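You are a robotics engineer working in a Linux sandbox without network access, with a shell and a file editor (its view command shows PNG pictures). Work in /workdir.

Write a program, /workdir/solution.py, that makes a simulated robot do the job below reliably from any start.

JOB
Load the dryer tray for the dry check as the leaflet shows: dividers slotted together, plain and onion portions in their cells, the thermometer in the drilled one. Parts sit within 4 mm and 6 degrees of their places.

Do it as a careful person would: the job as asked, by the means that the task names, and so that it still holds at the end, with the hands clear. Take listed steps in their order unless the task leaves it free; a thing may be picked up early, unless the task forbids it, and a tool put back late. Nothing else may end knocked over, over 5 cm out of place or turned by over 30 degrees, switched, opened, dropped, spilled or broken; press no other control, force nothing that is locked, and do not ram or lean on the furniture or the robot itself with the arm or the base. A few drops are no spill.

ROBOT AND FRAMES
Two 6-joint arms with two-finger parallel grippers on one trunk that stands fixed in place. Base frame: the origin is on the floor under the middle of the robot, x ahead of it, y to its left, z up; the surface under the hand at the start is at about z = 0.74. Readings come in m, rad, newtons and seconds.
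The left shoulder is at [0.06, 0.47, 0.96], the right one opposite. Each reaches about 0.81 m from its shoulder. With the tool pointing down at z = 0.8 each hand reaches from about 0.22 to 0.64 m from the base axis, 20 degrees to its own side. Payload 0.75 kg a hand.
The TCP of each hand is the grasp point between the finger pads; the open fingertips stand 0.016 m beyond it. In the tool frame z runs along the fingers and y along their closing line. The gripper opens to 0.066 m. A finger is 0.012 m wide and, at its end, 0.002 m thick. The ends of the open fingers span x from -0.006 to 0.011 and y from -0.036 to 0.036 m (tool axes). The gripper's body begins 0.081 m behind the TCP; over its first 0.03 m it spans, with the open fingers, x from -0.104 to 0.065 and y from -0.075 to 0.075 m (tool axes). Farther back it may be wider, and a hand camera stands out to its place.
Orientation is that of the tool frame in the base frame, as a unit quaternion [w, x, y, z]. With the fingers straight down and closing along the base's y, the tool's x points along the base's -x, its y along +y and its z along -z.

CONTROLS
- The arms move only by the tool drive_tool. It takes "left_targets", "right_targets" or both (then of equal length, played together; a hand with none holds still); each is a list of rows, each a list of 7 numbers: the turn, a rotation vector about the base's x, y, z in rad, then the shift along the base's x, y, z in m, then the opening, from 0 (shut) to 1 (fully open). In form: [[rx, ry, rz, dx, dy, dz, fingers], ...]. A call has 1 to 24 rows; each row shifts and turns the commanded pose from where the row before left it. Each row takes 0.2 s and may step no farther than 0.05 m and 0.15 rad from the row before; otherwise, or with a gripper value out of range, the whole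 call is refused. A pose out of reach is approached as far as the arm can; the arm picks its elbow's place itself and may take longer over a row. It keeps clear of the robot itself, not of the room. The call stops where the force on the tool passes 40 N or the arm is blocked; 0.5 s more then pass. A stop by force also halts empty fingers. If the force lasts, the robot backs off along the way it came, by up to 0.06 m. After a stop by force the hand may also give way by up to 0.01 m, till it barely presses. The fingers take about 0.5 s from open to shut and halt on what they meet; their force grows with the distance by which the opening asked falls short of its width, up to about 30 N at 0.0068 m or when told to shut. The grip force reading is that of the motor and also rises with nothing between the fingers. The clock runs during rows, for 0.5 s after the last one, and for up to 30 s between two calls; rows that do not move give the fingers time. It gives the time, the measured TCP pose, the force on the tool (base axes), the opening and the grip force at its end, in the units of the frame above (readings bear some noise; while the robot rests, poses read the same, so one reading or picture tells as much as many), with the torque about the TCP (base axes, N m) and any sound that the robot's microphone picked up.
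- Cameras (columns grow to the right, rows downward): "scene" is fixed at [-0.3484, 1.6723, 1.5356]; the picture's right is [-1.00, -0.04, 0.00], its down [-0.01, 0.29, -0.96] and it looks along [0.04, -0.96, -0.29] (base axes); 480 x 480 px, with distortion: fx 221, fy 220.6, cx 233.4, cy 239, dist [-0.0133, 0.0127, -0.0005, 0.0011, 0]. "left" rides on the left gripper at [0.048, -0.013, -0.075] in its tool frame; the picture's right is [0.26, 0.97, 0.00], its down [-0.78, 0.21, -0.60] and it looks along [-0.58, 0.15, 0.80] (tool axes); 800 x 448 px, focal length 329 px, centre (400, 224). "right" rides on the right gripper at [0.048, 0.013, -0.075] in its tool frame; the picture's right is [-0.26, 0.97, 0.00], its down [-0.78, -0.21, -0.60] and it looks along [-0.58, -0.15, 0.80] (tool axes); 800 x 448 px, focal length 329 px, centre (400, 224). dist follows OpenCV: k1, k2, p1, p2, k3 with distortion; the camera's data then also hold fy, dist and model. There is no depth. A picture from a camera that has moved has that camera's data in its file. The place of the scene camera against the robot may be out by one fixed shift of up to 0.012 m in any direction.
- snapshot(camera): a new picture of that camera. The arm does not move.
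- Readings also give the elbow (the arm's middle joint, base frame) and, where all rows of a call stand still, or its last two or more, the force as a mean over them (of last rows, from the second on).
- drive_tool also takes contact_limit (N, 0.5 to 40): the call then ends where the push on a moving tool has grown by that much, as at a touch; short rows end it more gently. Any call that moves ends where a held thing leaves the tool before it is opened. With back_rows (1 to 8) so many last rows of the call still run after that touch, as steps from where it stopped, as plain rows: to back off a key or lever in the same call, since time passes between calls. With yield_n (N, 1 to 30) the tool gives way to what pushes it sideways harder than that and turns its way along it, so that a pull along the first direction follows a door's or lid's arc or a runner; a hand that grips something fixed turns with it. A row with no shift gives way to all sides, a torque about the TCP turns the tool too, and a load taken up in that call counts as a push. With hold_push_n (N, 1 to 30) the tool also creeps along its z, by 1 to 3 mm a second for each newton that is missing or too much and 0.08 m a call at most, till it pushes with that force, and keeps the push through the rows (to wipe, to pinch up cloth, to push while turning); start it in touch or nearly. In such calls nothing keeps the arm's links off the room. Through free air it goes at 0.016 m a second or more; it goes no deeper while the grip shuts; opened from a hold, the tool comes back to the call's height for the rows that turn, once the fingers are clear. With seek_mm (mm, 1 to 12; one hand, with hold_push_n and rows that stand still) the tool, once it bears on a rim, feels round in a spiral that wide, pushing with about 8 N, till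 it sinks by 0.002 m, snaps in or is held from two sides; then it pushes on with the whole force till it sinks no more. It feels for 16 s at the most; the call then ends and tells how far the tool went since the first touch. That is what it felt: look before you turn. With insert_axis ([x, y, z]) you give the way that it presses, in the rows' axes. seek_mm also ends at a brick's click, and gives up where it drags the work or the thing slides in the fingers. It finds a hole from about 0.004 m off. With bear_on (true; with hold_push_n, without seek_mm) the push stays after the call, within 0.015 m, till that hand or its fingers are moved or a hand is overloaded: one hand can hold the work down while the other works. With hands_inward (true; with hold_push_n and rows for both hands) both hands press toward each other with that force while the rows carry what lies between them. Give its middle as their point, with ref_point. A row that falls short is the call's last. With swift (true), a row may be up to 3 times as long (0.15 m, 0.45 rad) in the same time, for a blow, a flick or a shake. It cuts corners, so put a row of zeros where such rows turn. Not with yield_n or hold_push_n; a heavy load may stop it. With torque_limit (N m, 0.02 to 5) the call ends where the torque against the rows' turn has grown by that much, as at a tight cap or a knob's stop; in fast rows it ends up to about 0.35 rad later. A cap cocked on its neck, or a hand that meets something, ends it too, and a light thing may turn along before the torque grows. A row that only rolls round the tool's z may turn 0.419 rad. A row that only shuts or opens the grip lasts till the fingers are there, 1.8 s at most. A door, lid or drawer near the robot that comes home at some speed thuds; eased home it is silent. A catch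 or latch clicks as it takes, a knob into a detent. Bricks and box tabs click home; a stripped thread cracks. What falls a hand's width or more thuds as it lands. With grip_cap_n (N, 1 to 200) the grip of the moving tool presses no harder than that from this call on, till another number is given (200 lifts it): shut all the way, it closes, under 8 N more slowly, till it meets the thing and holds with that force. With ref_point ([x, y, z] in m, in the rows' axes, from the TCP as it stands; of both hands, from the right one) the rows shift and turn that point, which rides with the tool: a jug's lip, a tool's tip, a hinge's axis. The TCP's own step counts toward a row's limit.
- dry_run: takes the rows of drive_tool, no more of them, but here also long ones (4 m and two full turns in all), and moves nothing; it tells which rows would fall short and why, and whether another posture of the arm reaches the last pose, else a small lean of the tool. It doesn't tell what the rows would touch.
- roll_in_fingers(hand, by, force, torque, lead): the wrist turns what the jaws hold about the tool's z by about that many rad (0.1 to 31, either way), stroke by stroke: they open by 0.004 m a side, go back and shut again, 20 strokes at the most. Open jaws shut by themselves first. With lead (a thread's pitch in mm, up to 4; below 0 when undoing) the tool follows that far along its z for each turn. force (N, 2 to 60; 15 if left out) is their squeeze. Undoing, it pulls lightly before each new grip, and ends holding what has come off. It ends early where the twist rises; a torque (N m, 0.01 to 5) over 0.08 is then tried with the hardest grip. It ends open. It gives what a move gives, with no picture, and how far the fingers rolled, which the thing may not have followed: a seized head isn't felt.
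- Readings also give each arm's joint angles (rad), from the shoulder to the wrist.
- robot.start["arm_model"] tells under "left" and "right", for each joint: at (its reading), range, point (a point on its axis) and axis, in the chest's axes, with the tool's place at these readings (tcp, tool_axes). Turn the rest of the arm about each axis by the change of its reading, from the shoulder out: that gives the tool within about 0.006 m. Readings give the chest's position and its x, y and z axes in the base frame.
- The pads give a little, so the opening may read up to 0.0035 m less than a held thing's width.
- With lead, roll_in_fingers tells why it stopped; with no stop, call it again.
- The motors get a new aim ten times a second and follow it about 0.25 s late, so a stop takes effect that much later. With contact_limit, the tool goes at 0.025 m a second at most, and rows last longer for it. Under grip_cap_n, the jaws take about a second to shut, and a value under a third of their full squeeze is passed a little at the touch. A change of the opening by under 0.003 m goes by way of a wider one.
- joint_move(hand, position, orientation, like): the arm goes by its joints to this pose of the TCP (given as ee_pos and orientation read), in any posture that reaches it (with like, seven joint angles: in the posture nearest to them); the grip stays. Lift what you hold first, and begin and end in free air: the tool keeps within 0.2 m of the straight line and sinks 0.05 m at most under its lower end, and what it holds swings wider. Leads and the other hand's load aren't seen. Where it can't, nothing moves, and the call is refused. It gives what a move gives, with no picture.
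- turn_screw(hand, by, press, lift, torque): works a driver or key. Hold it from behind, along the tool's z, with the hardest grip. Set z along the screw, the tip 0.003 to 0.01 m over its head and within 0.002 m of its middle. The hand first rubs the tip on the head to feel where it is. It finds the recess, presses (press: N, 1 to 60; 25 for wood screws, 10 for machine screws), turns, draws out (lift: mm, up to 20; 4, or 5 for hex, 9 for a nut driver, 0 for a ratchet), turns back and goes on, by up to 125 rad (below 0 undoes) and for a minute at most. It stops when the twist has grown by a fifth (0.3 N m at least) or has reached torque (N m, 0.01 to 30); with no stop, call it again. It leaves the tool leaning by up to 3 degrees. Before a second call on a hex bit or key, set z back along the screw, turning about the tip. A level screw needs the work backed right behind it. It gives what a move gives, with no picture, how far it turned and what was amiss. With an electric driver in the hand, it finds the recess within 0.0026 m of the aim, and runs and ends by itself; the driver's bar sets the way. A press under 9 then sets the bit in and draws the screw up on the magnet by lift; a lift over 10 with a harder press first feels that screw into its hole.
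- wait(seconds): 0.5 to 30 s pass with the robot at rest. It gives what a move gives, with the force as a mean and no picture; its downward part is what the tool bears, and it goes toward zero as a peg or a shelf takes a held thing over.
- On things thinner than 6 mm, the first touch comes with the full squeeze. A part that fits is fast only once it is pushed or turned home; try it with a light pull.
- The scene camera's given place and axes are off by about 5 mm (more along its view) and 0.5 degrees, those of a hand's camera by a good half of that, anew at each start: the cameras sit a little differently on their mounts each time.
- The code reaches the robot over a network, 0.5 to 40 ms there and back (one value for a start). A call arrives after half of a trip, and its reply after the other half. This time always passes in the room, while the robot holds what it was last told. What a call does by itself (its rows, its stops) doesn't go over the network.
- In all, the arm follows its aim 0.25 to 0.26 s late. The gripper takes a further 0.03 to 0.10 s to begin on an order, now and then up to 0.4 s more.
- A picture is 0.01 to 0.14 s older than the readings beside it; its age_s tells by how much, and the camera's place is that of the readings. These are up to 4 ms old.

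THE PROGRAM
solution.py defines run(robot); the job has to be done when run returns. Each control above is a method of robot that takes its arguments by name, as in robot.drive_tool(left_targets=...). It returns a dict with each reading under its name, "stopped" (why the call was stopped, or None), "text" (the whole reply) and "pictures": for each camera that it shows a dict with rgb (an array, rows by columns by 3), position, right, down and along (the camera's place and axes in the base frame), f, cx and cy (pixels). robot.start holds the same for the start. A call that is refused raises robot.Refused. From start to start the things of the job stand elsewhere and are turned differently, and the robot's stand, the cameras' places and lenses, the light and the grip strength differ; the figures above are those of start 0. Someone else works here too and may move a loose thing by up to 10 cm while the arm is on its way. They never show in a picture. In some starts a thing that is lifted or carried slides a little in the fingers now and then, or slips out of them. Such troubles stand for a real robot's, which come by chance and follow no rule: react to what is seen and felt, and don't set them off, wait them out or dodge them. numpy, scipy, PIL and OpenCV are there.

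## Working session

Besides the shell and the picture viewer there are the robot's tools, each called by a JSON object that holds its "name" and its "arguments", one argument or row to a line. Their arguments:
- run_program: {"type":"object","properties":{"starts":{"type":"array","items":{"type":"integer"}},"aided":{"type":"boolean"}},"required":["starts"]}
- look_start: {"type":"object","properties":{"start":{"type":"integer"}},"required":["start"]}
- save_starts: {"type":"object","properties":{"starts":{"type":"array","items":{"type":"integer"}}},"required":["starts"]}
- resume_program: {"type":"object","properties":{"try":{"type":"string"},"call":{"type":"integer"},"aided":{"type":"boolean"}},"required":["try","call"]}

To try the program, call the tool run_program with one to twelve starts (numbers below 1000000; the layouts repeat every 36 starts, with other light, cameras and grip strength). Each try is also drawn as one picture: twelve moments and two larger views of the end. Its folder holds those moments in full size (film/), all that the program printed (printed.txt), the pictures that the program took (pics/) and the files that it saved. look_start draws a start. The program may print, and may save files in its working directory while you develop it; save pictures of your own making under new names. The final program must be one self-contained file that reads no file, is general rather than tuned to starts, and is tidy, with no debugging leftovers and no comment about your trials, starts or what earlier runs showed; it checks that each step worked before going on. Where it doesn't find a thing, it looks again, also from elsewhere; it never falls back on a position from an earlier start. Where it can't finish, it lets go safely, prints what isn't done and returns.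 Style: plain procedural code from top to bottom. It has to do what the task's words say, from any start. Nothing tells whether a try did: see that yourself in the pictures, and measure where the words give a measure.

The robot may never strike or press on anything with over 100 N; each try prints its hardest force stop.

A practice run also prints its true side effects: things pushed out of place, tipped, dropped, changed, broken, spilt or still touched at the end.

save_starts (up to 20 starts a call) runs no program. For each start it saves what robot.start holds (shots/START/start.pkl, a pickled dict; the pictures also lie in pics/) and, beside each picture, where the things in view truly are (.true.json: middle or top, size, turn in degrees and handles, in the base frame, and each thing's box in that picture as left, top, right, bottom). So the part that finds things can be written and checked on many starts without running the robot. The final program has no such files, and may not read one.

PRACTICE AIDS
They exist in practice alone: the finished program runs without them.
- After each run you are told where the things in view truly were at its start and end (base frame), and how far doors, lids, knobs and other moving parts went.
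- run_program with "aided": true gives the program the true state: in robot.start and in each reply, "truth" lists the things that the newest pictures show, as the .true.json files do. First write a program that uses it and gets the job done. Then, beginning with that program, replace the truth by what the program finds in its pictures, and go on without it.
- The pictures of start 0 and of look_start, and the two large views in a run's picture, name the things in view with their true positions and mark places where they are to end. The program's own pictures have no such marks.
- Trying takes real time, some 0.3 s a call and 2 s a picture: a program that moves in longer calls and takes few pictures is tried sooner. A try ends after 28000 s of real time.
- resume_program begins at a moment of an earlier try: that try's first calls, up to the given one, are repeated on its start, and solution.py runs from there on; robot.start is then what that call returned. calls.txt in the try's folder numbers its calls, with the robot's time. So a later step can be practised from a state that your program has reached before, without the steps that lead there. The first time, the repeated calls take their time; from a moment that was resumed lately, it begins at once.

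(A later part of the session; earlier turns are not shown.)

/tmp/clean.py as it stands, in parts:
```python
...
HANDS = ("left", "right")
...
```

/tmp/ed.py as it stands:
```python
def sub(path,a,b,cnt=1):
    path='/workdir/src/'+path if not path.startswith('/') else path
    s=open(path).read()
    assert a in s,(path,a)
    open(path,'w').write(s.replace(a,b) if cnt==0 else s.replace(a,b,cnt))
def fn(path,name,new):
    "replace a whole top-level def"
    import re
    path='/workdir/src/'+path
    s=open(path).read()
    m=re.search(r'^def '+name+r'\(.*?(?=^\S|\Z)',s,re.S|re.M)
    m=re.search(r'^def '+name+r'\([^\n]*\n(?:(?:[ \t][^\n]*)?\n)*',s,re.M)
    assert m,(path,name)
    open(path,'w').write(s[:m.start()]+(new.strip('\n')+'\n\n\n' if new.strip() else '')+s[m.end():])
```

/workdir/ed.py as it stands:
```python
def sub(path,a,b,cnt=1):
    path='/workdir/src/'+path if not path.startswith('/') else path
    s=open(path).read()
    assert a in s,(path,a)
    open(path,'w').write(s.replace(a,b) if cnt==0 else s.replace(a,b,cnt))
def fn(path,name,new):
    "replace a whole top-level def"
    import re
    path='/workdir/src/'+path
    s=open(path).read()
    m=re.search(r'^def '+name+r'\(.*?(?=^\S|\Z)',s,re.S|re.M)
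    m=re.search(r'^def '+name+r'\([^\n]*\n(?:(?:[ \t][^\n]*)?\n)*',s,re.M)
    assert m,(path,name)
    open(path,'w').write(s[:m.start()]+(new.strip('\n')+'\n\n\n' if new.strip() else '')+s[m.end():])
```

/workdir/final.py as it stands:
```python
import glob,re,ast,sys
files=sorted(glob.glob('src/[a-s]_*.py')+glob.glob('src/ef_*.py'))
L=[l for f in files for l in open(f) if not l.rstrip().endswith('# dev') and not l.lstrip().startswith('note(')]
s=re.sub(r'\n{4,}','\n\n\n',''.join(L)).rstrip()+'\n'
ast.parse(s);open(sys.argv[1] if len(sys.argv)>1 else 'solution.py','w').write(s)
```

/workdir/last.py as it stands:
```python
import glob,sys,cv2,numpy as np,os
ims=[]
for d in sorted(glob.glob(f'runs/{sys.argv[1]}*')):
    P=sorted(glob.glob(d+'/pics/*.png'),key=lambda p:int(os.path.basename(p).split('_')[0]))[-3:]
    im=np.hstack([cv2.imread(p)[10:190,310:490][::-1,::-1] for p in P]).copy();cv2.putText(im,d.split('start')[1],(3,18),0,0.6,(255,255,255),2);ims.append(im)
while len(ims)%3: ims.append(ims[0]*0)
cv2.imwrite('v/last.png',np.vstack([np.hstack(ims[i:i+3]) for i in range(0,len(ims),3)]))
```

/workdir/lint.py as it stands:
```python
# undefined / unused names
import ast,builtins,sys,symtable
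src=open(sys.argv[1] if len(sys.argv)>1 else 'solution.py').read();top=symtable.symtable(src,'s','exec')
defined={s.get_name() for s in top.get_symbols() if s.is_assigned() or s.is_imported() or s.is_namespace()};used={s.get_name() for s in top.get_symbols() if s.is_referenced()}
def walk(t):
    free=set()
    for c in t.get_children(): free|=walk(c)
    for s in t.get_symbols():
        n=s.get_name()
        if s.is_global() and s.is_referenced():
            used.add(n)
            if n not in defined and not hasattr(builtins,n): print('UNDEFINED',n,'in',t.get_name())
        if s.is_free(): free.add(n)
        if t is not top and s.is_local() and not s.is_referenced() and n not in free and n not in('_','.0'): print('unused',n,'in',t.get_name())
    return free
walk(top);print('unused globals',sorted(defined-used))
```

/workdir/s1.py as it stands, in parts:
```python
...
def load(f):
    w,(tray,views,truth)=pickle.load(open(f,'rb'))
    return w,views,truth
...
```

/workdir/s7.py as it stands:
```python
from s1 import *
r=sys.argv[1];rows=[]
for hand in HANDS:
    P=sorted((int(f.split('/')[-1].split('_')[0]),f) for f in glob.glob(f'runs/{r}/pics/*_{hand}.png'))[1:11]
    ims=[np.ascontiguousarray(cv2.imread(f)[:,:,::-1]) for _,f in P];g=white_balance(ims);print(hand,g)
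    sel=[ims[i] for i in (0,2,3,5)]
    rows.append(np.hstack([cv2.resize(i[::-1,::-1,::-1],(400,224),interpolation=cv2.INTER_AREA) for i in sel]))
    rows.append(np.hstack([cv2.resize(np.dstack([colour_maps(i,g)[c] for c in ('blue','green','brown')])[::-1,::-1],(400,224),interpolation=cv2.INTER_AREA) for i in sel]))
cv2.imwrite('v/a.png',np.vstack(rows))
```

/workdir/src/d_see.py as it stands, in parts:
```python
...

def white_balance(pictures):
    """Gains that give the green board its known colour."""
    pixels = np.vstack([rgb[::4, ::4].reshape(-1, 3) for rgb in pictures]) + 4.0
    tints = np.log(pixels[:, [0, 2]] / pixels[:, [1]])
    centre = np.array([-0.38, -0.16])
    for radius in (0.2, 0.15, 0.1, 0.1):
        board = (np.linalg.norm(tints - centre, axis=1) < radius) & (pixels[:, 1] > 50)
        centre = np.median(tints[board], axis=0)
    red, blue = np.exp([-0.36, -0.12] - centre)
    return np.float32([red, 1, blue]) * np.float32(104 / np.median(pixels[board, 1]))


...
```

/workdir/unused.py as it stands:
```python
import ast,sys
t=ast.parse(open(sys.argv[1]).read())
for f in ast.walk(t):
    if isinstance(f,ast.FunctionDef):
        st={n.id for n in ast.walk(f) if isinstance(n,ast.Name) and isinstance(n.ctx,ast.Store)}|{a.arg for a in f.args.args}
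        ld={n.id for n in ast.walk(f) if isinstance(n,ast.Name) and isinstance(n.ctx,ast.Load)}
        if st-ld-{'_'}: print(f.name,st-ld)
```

```bash
cd /workdir; cat > s8.py <<'E'
from s1 import *
from multiprocessing import Pool
def job(a):
    r,hand=a
    P=sorted((int(f.split('/')[-1].split('_')[0]),f) for f in glob.glob(f'{r}/pics/*_{hand}.png'))[1:11]
    if len(P)<10: return None
    ims=[np.ascontiguousarray(cv2.imread(f)[:,:,::-1]) for _,f in P]
    return r,hand,[i[::4,::4].copy() for i in ims]
if __name__=='__main__':
    rs=[r for r in sorted(glob.glob('runs/0*_start*')) if int(r[5:8])>=30 and r[5:8] not in('053','054','055')]
    with Pool(6) as p: out=[o for o in p.map(job,[(r,h) for r in rs for h in HANDS]) if o]
    pickle.dump(out,open('wb.pkl','wb'));print(len(out))
E
time python s8.py
cat > s9.py <<'E'
import pickle,numpy as np
seen=set()
for r,hand,ims in pickle.load(open('wb.pkl','rb'))[::-1]:
    k=(r.split('start')[1],hand)
    if k in seen: continue
    seen.add(k)
    pixels=np.vstack([i.reshape(-1,3) for i in ims])+4.
    tints=np.log(pixels[:,[0,2]]/pixels[:,[1]])
    def ms(centre):
        for radius in (0.2,0.15,0.1,0.1):
            board=(np.linalg.norm(tints-centre,axis=1)<radius)&(pixels[:,1]>50)
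            centre=np.median(tints[board],axis=0)
        return centre,board.mean(),np.median(pixels[board,1])
    old=ms(np.array([-.38,-.16]))
    b=pixels.min(axis=1)
    cast=np.median(tints[(b>np.percentile(b,70))&(pixels.max(axis=1)<255)],axis=0)
    print(r[5:],hand[0],old[0].round(2),'%.2f %d'%old[1:],cast.round(2),(old[0]-cast).round(2))
E
python s9.py | head -150
```

```text
126
058_start428 r [-0.33 -0.13] 0.13 118 [ 0.03 -0.02] [-0.36 -0.11]
058_start428 l [-0.35 -0.13] 0.16 114 [0.02 0.  ] [-0.37 -0.13]
058_start395 r [-0.3  -0.22] 0.16 102 [ 0.05 -0.1 ] [-0.36 -0.12]
058_start395 l [-0.37 -0.2 ] 0.16 95 [ 0.02 -0.07] [-0.38 -0.13]
058_start393 r [-0.27 -0.21] 0.16 110 [ 0.08 -0.09] [-0.35 -0.12]
058_start393 l [-0.28 -0.23] 0.16 109 [ 0.09 -0.09] [-0.37 -0.14]
058_start390 r [-0.3  -0.22] 0.11 106 [ 0.05 -0.1 ] [-0.35 -0.13]
058_start390 l [-0.32 -0.21] 0.15 104 [ 0.04 -0.07] [-0.37 -0.14]
058_start388 r [-0.31 -0.15] 0.14 101 [ 0.05 -0.03] [-0.36 -0.12]
058_start388 l [-0.34 -0.16] 0.16 116 [ 0.02 -0.03] [-0.36 -0.13]
058_start386 r [-0.27 -0.18] 0.15 100 [ 0.08 -0.07] [-0.35 -0.11]
058_start386 l [-0.32 -0.17] 0.17 101 [ 0.05 -0.05] [-0.37 -0.12]
058_start377 r [-0.36 -0.15] 0.14 113 [-0.01 -0.03] [-0.36 -0.12]
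058_start377 l [-0.33 -0.18] 0.16 115 [ 0.04 -0.05] [-0.37 -0.13]
058_start373 r [-0.4  -0.13] 0.14 125 [-0.02 -0.01] [-0.38 -0.12]
058_start373 l [-0.38 -0.14] 0.15 119 [ 0.   -0.02] [-0.38 -0.12]
058_start371 r [-0.34 -0.17] 0.17 127 [ 0.01 -0.06] [-0.35 -0.12]
058_start371 l [-0.41 -0.14] 0.01 72 [ 0.23 -0.17] [-0.65  0.03]
058_start367 r [-0.32 -0.23] 0.15 124 [ 0.05 -0.1 ] [-0.37 -0.12]
058_start367 l [-0.32 -0.25] 0.18 117 [ 0.05 -0.11] [-0.37 -0.14]
058_start364 r [-0.38 -0.12] 0.17 130 [-0.01 -0.01] [-0.36 -0.11]
058_start364 l [-0.36 -0.09] 0.17 125 [0.01 0.03] [-0.37 -0.12]
058_start362 r [-0.34 -0.11] 0.14 103 [ 0.01 -0.01] [-0.35 -0.1 ]
058_start362 l [-0.27 -0.17] 0.15 90 [ 0.09 -0.05] [-0.36 -0.13]
057_start392 r [-0.3  -0.18] 0.13 117 [ 0.05 -0.06] [-0.35 -0.12]
057_start392 l [-0.29 -0.2 ] 0.15 126 [ 0.07 -0.07] [-0.36 -0.13]
057_start389 r [-0.36 -0.14] 0.16 101 [ 0.01 -0.04] [-0.37 -0.11]
057_start389 l [-0.28 -0.19] 0.16 90 [ 0.09 -0.07] [-0.37 -0.12]
057_start380 r [-0.3  -0.25] 0.15 110 [ 0.06 -0.11] [-0.36 -0.13]
057_start380 l [-0.32 -0.22] 0.15 104 [ 0.05 -0.08] [-0.37 -0.13]
056_start394 r [-0.29 -0.22] 0.17 123 [ 0.05 -0.1 ] [-0.35 -0.12]
056_start394 l [-0.34 -0.2 ] 0.17 125 [ 0.03 -0.08] [-0.37 -0.13]
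056_start387 r [-0.31 -0.18] 0.16 144 [ 0.05 -0.06] [-0.36 -0.12]
056_start387 l [-0.34 -0.18] 0.16 139 [ 0.03 -0.05] [-0.37 -0.13]
056_start376 r [-0.26 -0.27] 0.12 120 [ 0.08 -0.14] [-0.34 -0.13]
056_start376 l [-0.26 -0.27] 0.15 126 [ 0.09 -0.13] [-0.35 -0.14]
056_start372 r [-0.35 -0.16] 0.15 111 [ 0.01 -0.04] [-0.36 -0.11]
056_start372 l [-0.36 -0.16] 0.17 107 [ 0.01 -0.04] [-0.37 -0.12]
056_start370 r [-0.39 -0.13] 0.14 121 [-0.02 -0.01] [-0.37 -0.12]
056_start370 l [-0.48 -0.1 ] 0.16 133 [-0.1   0.03] [-0.38 -0.13]
056_start368 r [-0.33 -0.19] 0.14 113 [ 0.04 -0.06] [-0.37 -0.13]
056_start368 l [-0.36 -0.21] 0.17 119 [ 0.01 -0.08] [-0.37 -0.13]
056_start365 r [-0.26 -0.19] 0.14 120 [ 0.07 -0.07] [-0.33 -0.12]
056_start365 l [-0.32 -0.2 ] 0.15 119 [ 0.04 -0.07] [-0.36 -0.14]
056_start363 r [-0.36 -0.11] 0.13 104 [ 0.01 -0.01] [-0.37 -0.11]
056_start363 l [-0.4  -0.11] 0.19 102 [-0.02  0.01] [-0.38 -0.12]
056_start361 r [-0.33 -0.19] 0.16 117 [ 0.03 -0.07] [-0.35 -0.12]
056_start361 l [-0.37 -0.18] 0.19 113 [ 0.   -0.05] [-0.37 -0.13]
052_start161 r [-0.32 -0.16] 0.14 133 [ 0.04 -0.04] [-0.36 -0.12]
052_start161 l [-0.34 -0.16] 0.16 152 [ 0.02 -0.03] [-0.36 -0.13]
052_start160 r [-0.32 -0.18] 0.12 95 [ 0.04 -0.06] [-0.36 -0.12]
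052_start160 l [-0.34 -0.19] 0.15 109 [ 0.02 -0.06] [-0.36 -0.13]
052_start157 r [-0.34 -0.13] 0.14 155 [ 0.02 -0.01] [-0.35 -0.12]
052_start157 l [-0.35 -0.12] 0.15 127 [0.01 0.01] [-0.36 -0.13]
052_start156 r [-0.38 -0.16] 0.15 105 [-0.02 -0.05] [-0.37 -0.11]
052_start156 l [-0.39 -0.16] 0.18 98 [-0.01 -0.03] [-0.38 -0.13]
052_start155 r [-0.34 -0.17] 0.17 121 [ 0.02 -0.05] [-0.35 -0.12]
052_start155 l [-0.36 -0.18] 0.17 117 [ 0.01 -0.05] [-0.37 -0.13]
052_start154 r [-0.25 -0.22] 0.14 113 [ 0.09 -0.1 ] [-0.34 -0.12]
052_start154 l [-0.26 -0.25] 0.15 109 [ 0.1  -0.11] [-0.36 -0.14]
052_start153 r [-0.32 -0.19] 0.13 126 [ 0.04 -0.06] [-0.36 -0.12]
052_start153 l [-0.31 -0.18] 0.15 119 [ 0.05 -0.05] [-0.36 -0.13]
052_start152 r [-0.35 -0.16] 0.14 111 [ 0.01 -0.04] [-0.36 -0.12]
052_start152 l [-0.33 -0.12] 0.16 116 [0.03 0.01] [-0.36 -0.13]
052_start151 r [-0.32 -0.2 ] 0.15 142 [ 0.02 -0.08] [-0.34 -0.12]
052_start151 l [-0.35 -0.19] 0.18 150 [ 0.   -0.05] [-0.36 -0.14]
052_start150 r [-0.35 -0.19] 0.15 129 [ 0.02 -0.07] [-0.36 -0.12]
052_start150 l [-0.36 -0.18] 0.19 128 [ 0.01 -0.05] [-0.37 -0.13]
051_start144 r [-0.35 -0.16] 0.17 108 [ 0.01 -0.05] [-0.36 -0.11]
051_start144 l [-0.37 -0.16] 0.18 94 [ 0.02 -0.04] [-0.38 -0.12]
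051_start139 r [-0.31 -0.15] 0.15 114 [ 0.04 -0.04] [-0.35 -0.11]
051_start139 l [-0.33 -0.16] 0.17 103 [ 0.04 -0.03] [-0.37 -0.13]
051_start133 r [-0.37 -0.12] 0.14 124 [0. 0.] [-0.37 -0.12]
051_start133 l [-0.39 -0.1 ] 0.14 121 [-0.01  0.02] [-0.38 -0.12]
051_start132 r [-0.32 -0.18] 0.16 120 [ 0.04 -0.06] [-0.36 -0.12]
051_start132 l [-0.37 -0.16] 0.16 136 [ 0.   -0.04] [-0.37 -0.13]
051_start131 r [-0.37 -0.12] 0.15 107 [-0.02 -0.02] [-0.35 -0.1 ]
051_start131 l [-0.32 -0.18] 0.17 98 [ 0.06 -0.05] [-0.37 -0.13]
051_start130 r [-0.32 -0.17] 0.12 114 [ 0.03 -0.05] [-0.36 -0.12]
051_start130 l [-0.4  -0.11] 0.15 123 [-0.03  0.02] [-0.37 -0.13]
051_start129 r [-0.36 -0.2 ] 0.16 111 [ 0.01 -0.07] [-0.37 -0.13]
051_start129 l [-0.35 -0.21] 0.18 123 [ 0.02 -0.07] [-0.37 -0.14]
051_start127 r [-0.31 -0.18] 0.13 97 [ 0.05 -0.06] [-0.35 -0.12]
051_start127 l [-0.31 -0.19] 0.16 107 [ 0.06 -0.06] [-0.37 -0.13]
051_start126 r [-0.37 -0.15] 0.14 110 [-0.01 -0.03] [-0.36 -0.11]
051_start126 l [-0.4  -0.15] 0.17 115 [-0.03 -0.02] [-0.37 -0.12]
051_start123 r [-0.32 -0.19] 0.15 131 [ 0.04 -0.07] [-0.36 -0.12]
051_start123 l [-0.33 -0.21] 0.19 120 [ 0.04 -0.08] [-0.37 -0.13]
051_start122 r [-0.31 -0.2 ] 0.13 146 [ 0.05 -0.08] [-0.36 -0.12]
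051_start122 l [-0.34 -0.18] 0.18 139 [ 0.03 -0.05] [-0.37 -0.13]
051_start114 r [-0.36 -0.11] 0.16 141 [ 0.01 -0.01] [-0.37 -0.11]
051_start114 l [-0.37 -0.13] 0.18 142 [ 0.   -0.01] [-0.37 -0.12]
050_start128 r [-0.32 -0.18] 0.15 105 [ 0.03 -0.06] [-0.36 -0.12]
050_start128 l [-0.36 -0.17] 0.15 115 [ 0.01 -0.04] [-0.36 -0.13]
050_start125 r [-0.35 -0.16] 0.13 121 [ 0.01 -0.04] [-0.36 -0.13]
050_start125 l [-0.35 -0.21] 0.16 145 [ 0.02 -0.07] [-0.36 -0.14]
050_start124 r [-0.3  -0.19] 0.12 114 [ 0.04 -0.07] [-0.34 -0.12]
050_start124 l [-0.33 -0.17] 0.15 104 [ 0.03 -0.04] [-0.36 -0.13]
050_start121 r [-0.35 -0.16] 0.13 106 [ 0.01 -0.04] [-0.36 -0.12]
050_start121 l [-0.32 -0.18] 0.15 110 [ 0.04 -0.05] [-0.36 -0.13]
050_start120 r [-0.29 -0.24] 0.15 138 [ 0.05 -0.12] [-0.34 -0.12]
050_start120 l [-0.34 -0.22] 0.18 136 [ 0.03 -0.08] [-0.36 -0.14]
050_start119 r [-0.31 -0.18] 0.16 129 [ 0.04 -0.06] [-0.35 -0.12]
050_start119 l [-0.36 -0.17] 0.18 130 [ 0.01 -0.04] [-0.37 -0.13]
050_start118 r [-0.35 -0.17] 0.14 125 [ 0.   -0.05] [-0.35 -0.11]
050_start118 l [-0.36 -0.18] 0.16 116 [ 0.01 -0.04] [-0.37 -0.13]
050_start117 r [-0.36 -0.16] 0.12 114 [ 0.01 -0.03] [-0.37 -0.13]
050_start117 l [-0.35 -0.18] 0.15 115 [ 0.01 -0.05] [-0.36 -0.14]
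050_start116 r [-0.29 -0.2 ] 0.14 113 [ 0.06 -0.08] [-0.36 -0.12]
050_start116 l [-0.36 -0.18] 0.16 110 [ 0.01 -0.05] [-0.37 -0.13]
050_start115 r [-0.37 -0.13] 0.14 116 [ 0.   -0.02] [-0.37 -0.11]
050_start115 l [-0.35 -0.17] 0.18 113 [ 0.02 -0.04] [-0.37 -0.13]
050_start113 r [-0.34 -0.15] 0.13 109 [ 0.01 -0.04] [-0.36 -0.12]
050_start113 l [-0.34 -0.17] 0.15 110 [ 0.02 -0.04] [-0.37 -0.13]
050_start112 r [-0.35 -0.16] 0.17 131 [ 0.   -0.05] [-0.36 -0.11]
050_start112 l [-0.35 -0.19] 0.17 112 [ 0.02 -0.06] [-0.37 -0.13]
049_start108 r [-0.34 -0.19] 0.14 110 [ 0.02 -0.06] [-0.36 -0.13]
049_start108 l [-0.35 -0.2 ] 0.15 115 [ 0.02 -0.06] [-0.38 -0.14]
real	0m8.478s
user	0m14.510s
sys	0m0.832s
```

```bash
cd /workdir; PYTHONPATH=. python - <<'E'
from ed import *
sub('d_see.py','''    centre = np.array([-0.38, -0.16])
''','''    palest = pixels.min(axis=1)
    unclipped = pixels.max(axis=1) < 255
    neutral = unclipped & (palest >= np.percentile(palest[unclipped], 70))
    centre = np.median(tints[neutral], axis=0) + BOARD_TINT
''')
sub('d_see.py','''    red, blue = np.exp([-0.36, -0.12] - centre)''','''    red, blue = np.exp(BOARD_TINT - centre)''')
sub('d_see.py','''def white_balance(pictures):
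    """Gains that give the green board its known colour."""''','''BOARD_TINT = np.array([-0.36, -0.12])


def white_balance(pictures):
    """Gains that give the green board its known colour; the pale table tells roughly how it looks to this camera."""''')
E
sed -n 1,25p src/d_see.py
cat > s10.py <<'E'
from s1 import *
def old(pictures):
    pixels = np.vstack([rgb.reshape(-1, 3) for rgb in pictures]) + 4.0
    tints = np.log(pixels[:, [0, 2]] / pixels[:, [1]])
    centre = np.array([-0.38, -0.16])
    for radius in (0.2, 0.15, 0.1, 0.1):
        board = (np.linalg.norm(tints - centre, axis=1) < radius) & (pixels[:, 1] > 50)
        centre = np.median(tints[board], axis=0)
    red, blue = np.exp([-0.36, -0.12] - centre)
    return np.float32([red, 1, blue]) * np.float32(104 / np.median(pixels[board, 1]))
d=[]
for r,hand,ims in pickle.load(open('wb.pkl','rb')):
    a=old(ims);b=white_balance([i.repeat(4,0).repeat(4,1) for i in ims]);d.append((float(np.abs(b/a-1).max()),r,hand,b))
for x in sorted(d,key=lambda x:-x[0])[:5]:print(x)
E
python s10.py; python s7.py 058_start371; grep -n "\.rgb\|gains" src/[a-s]*.py
```

```text
# ------------------------------------------------------------------ pictures

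def ramp(value, zero, one):
    return np.clip((value - zero) / (one - zero), 0, 1)


BOARD_TINT = np.array([-0.36, -0.12])


def white_balance(pictures):
    """Gains that give the green board its known colour; the pale table tells roughly how it looks to this camera."""
    pixels = np.vstack([rgb[::4, ::4].reshape(-1, 3) for rgb in pictures]) + 4.0
    tints = np.log(pixels[:, [0, 2]] / pixels[:, [1]])
    palest = pixels.min(axis=1)
    unclipped = pixels.max(axis=1) < 255
    neutral = unclipped & (palest >= np.percentile(palest[unclipped], 70))
    centre = np.median(tints[neutral], axis=0) + BOARD_TINT
    for radius in (0.2, 0.15, 0.1, 0.1):
        board = (np.linalg.norm(tints - centre, axis=1) < radius) & (pixels[:, 1] > 50)
        centre = np.median(tints[board], axis=0)
    red, blue = np.exp(BOARD_TINT - centre)
    return np.float32([red, 1, blue]) * np.float32(104 / np.median(pixels[board, 1]))


def colour_maps(rgb, gains):
(0.4418710470199585, 'runs/058_start371', 'left', array([0.85038525, 1.0721649 , 1.3012657 ], dtype=float32))
(0.0, 'runs/048_start108', 'left', array([0.9061701, 0.9122807, 0.9897977], dtype=float32))
(0.0, 'runs/048_start108', 'right', array([0.93477464, 0.95412844, 1.0235426 ], dtype=float32))
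(0.0, 'runs/049_start108', 'left', array([0.8978791 , 0.90434784, 0.9812737 ], dtype=float32))
(0.0, 'runs/049_start108', 'right', array([0.9262767 , 0.94545454, 1.0142376 ], dtype=float32))
left [0.85038525 1.0721649  1.3012657 ]
right [0.805569   0.81889766 0.86301184]
src/b_arm.py:92:    With `relax`, a joint that pauses stops pulling against its friction."""
src/d_see.py:25:def colour_maps(rgb, gains):
src/d_see.py:27:    smooth = (cv2.GaussianBlur(np.float32(rgb), (0, 0), 0.7) + 4) * gains
src/d_see.py:66:        view.colours = colour_maps(view.rgb, view.arm.gains)
src/d_see.py:88:    mask, camera = np.full(view.rgb.shape[:2], 255, np.uint8), camera_in(view)
src/d_see.py:141:        profile = sample(view.rgb, pixels[:, None] + (offsets[:, None] + np.linspace(-2.5, 2.5, 11))[..., None]
src/d_see.py:204:    """How a measured outline moves against its camera with each unknown."""
src/e_find.py:108:    """Find the board, the tray and the dividers, and calibrate both arms against them."""
src/e_find.py:111:        arm.gains = white_balance([view.rgb for view in views if view.arm is arm])
src/ef_thermo.py:31:    logs = cv2.GaussianBlur(np.log(np.float32(view.rgb) + 12), (0, 0), blur)
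src/ef_thermo.py:149:    red, free = sample(view.rgb, pixels)[..., 0], sample(clear_of_fingers(view), pixels) > 250
src/g_look.py:70:        red, green, blue = np.moveaxis((sample(view.rgb, pixels) + 4) * view.arm.gains, 2, 0)
src/h_handle.py:110:    """Find how the thing sits in the fingers, as against what it is going onto; it may have slid or swung in them.
```

View /workdir/v/a.png

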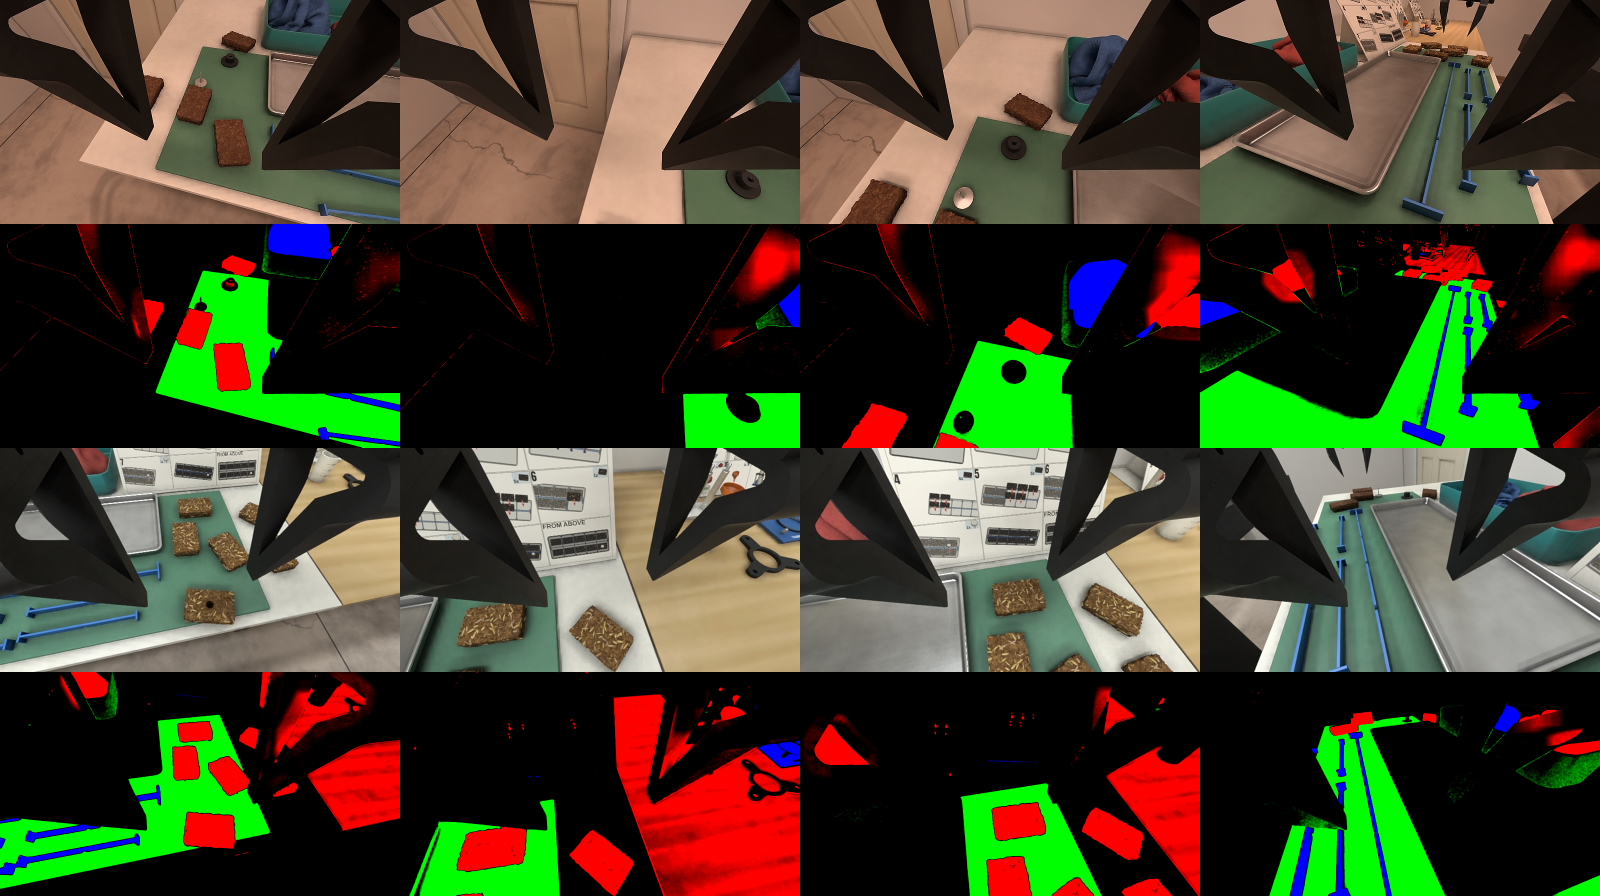

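```bash
cd /workdir; python final.py; python lint.py | grep UNDEF; python unused.py solution.py; awk 'length>120' solution.py; grep -n -E "note\(|# dev|RESUME|pickle|truth|open\(" solution.py; diff clean_v3.py solution.py; cp solution.py clean_v4.py; rm -rf src_bak12; cp -r src src_bak12; python -c "import solution; print(solution.run)"; wc -l solution.py; python last.py 058
```

```text
433a434,436
> BOARD_TINT = np.array([-0.36, -0.12])
> 
> 
435c438
<     """Gains that give the green board its known colour."""
---
>     """Gains that give the green board its known colour; the pale table tells roughly how it looks to this camera."""
438c441,444
<     centre = np.array([-0.38, -0.16])
---
>     palest = pixels.min(axis=1)
>     unclipped = pixels.max(axis=1) < 255
>     neutral = unclipped & (palest >= np.percentile(palest[unclipped], 70))
>     centre = np.median(tints[neutral], axis=0) + BOARD_TINT
442c448
<     red, blue = np.exp([-0.36, -0.12] - centre)
---
>     red, blue = np.exp(BOARD_TINT - centre)
<function run at 0x7f7d6bb0e020>
2155 solution.py
```

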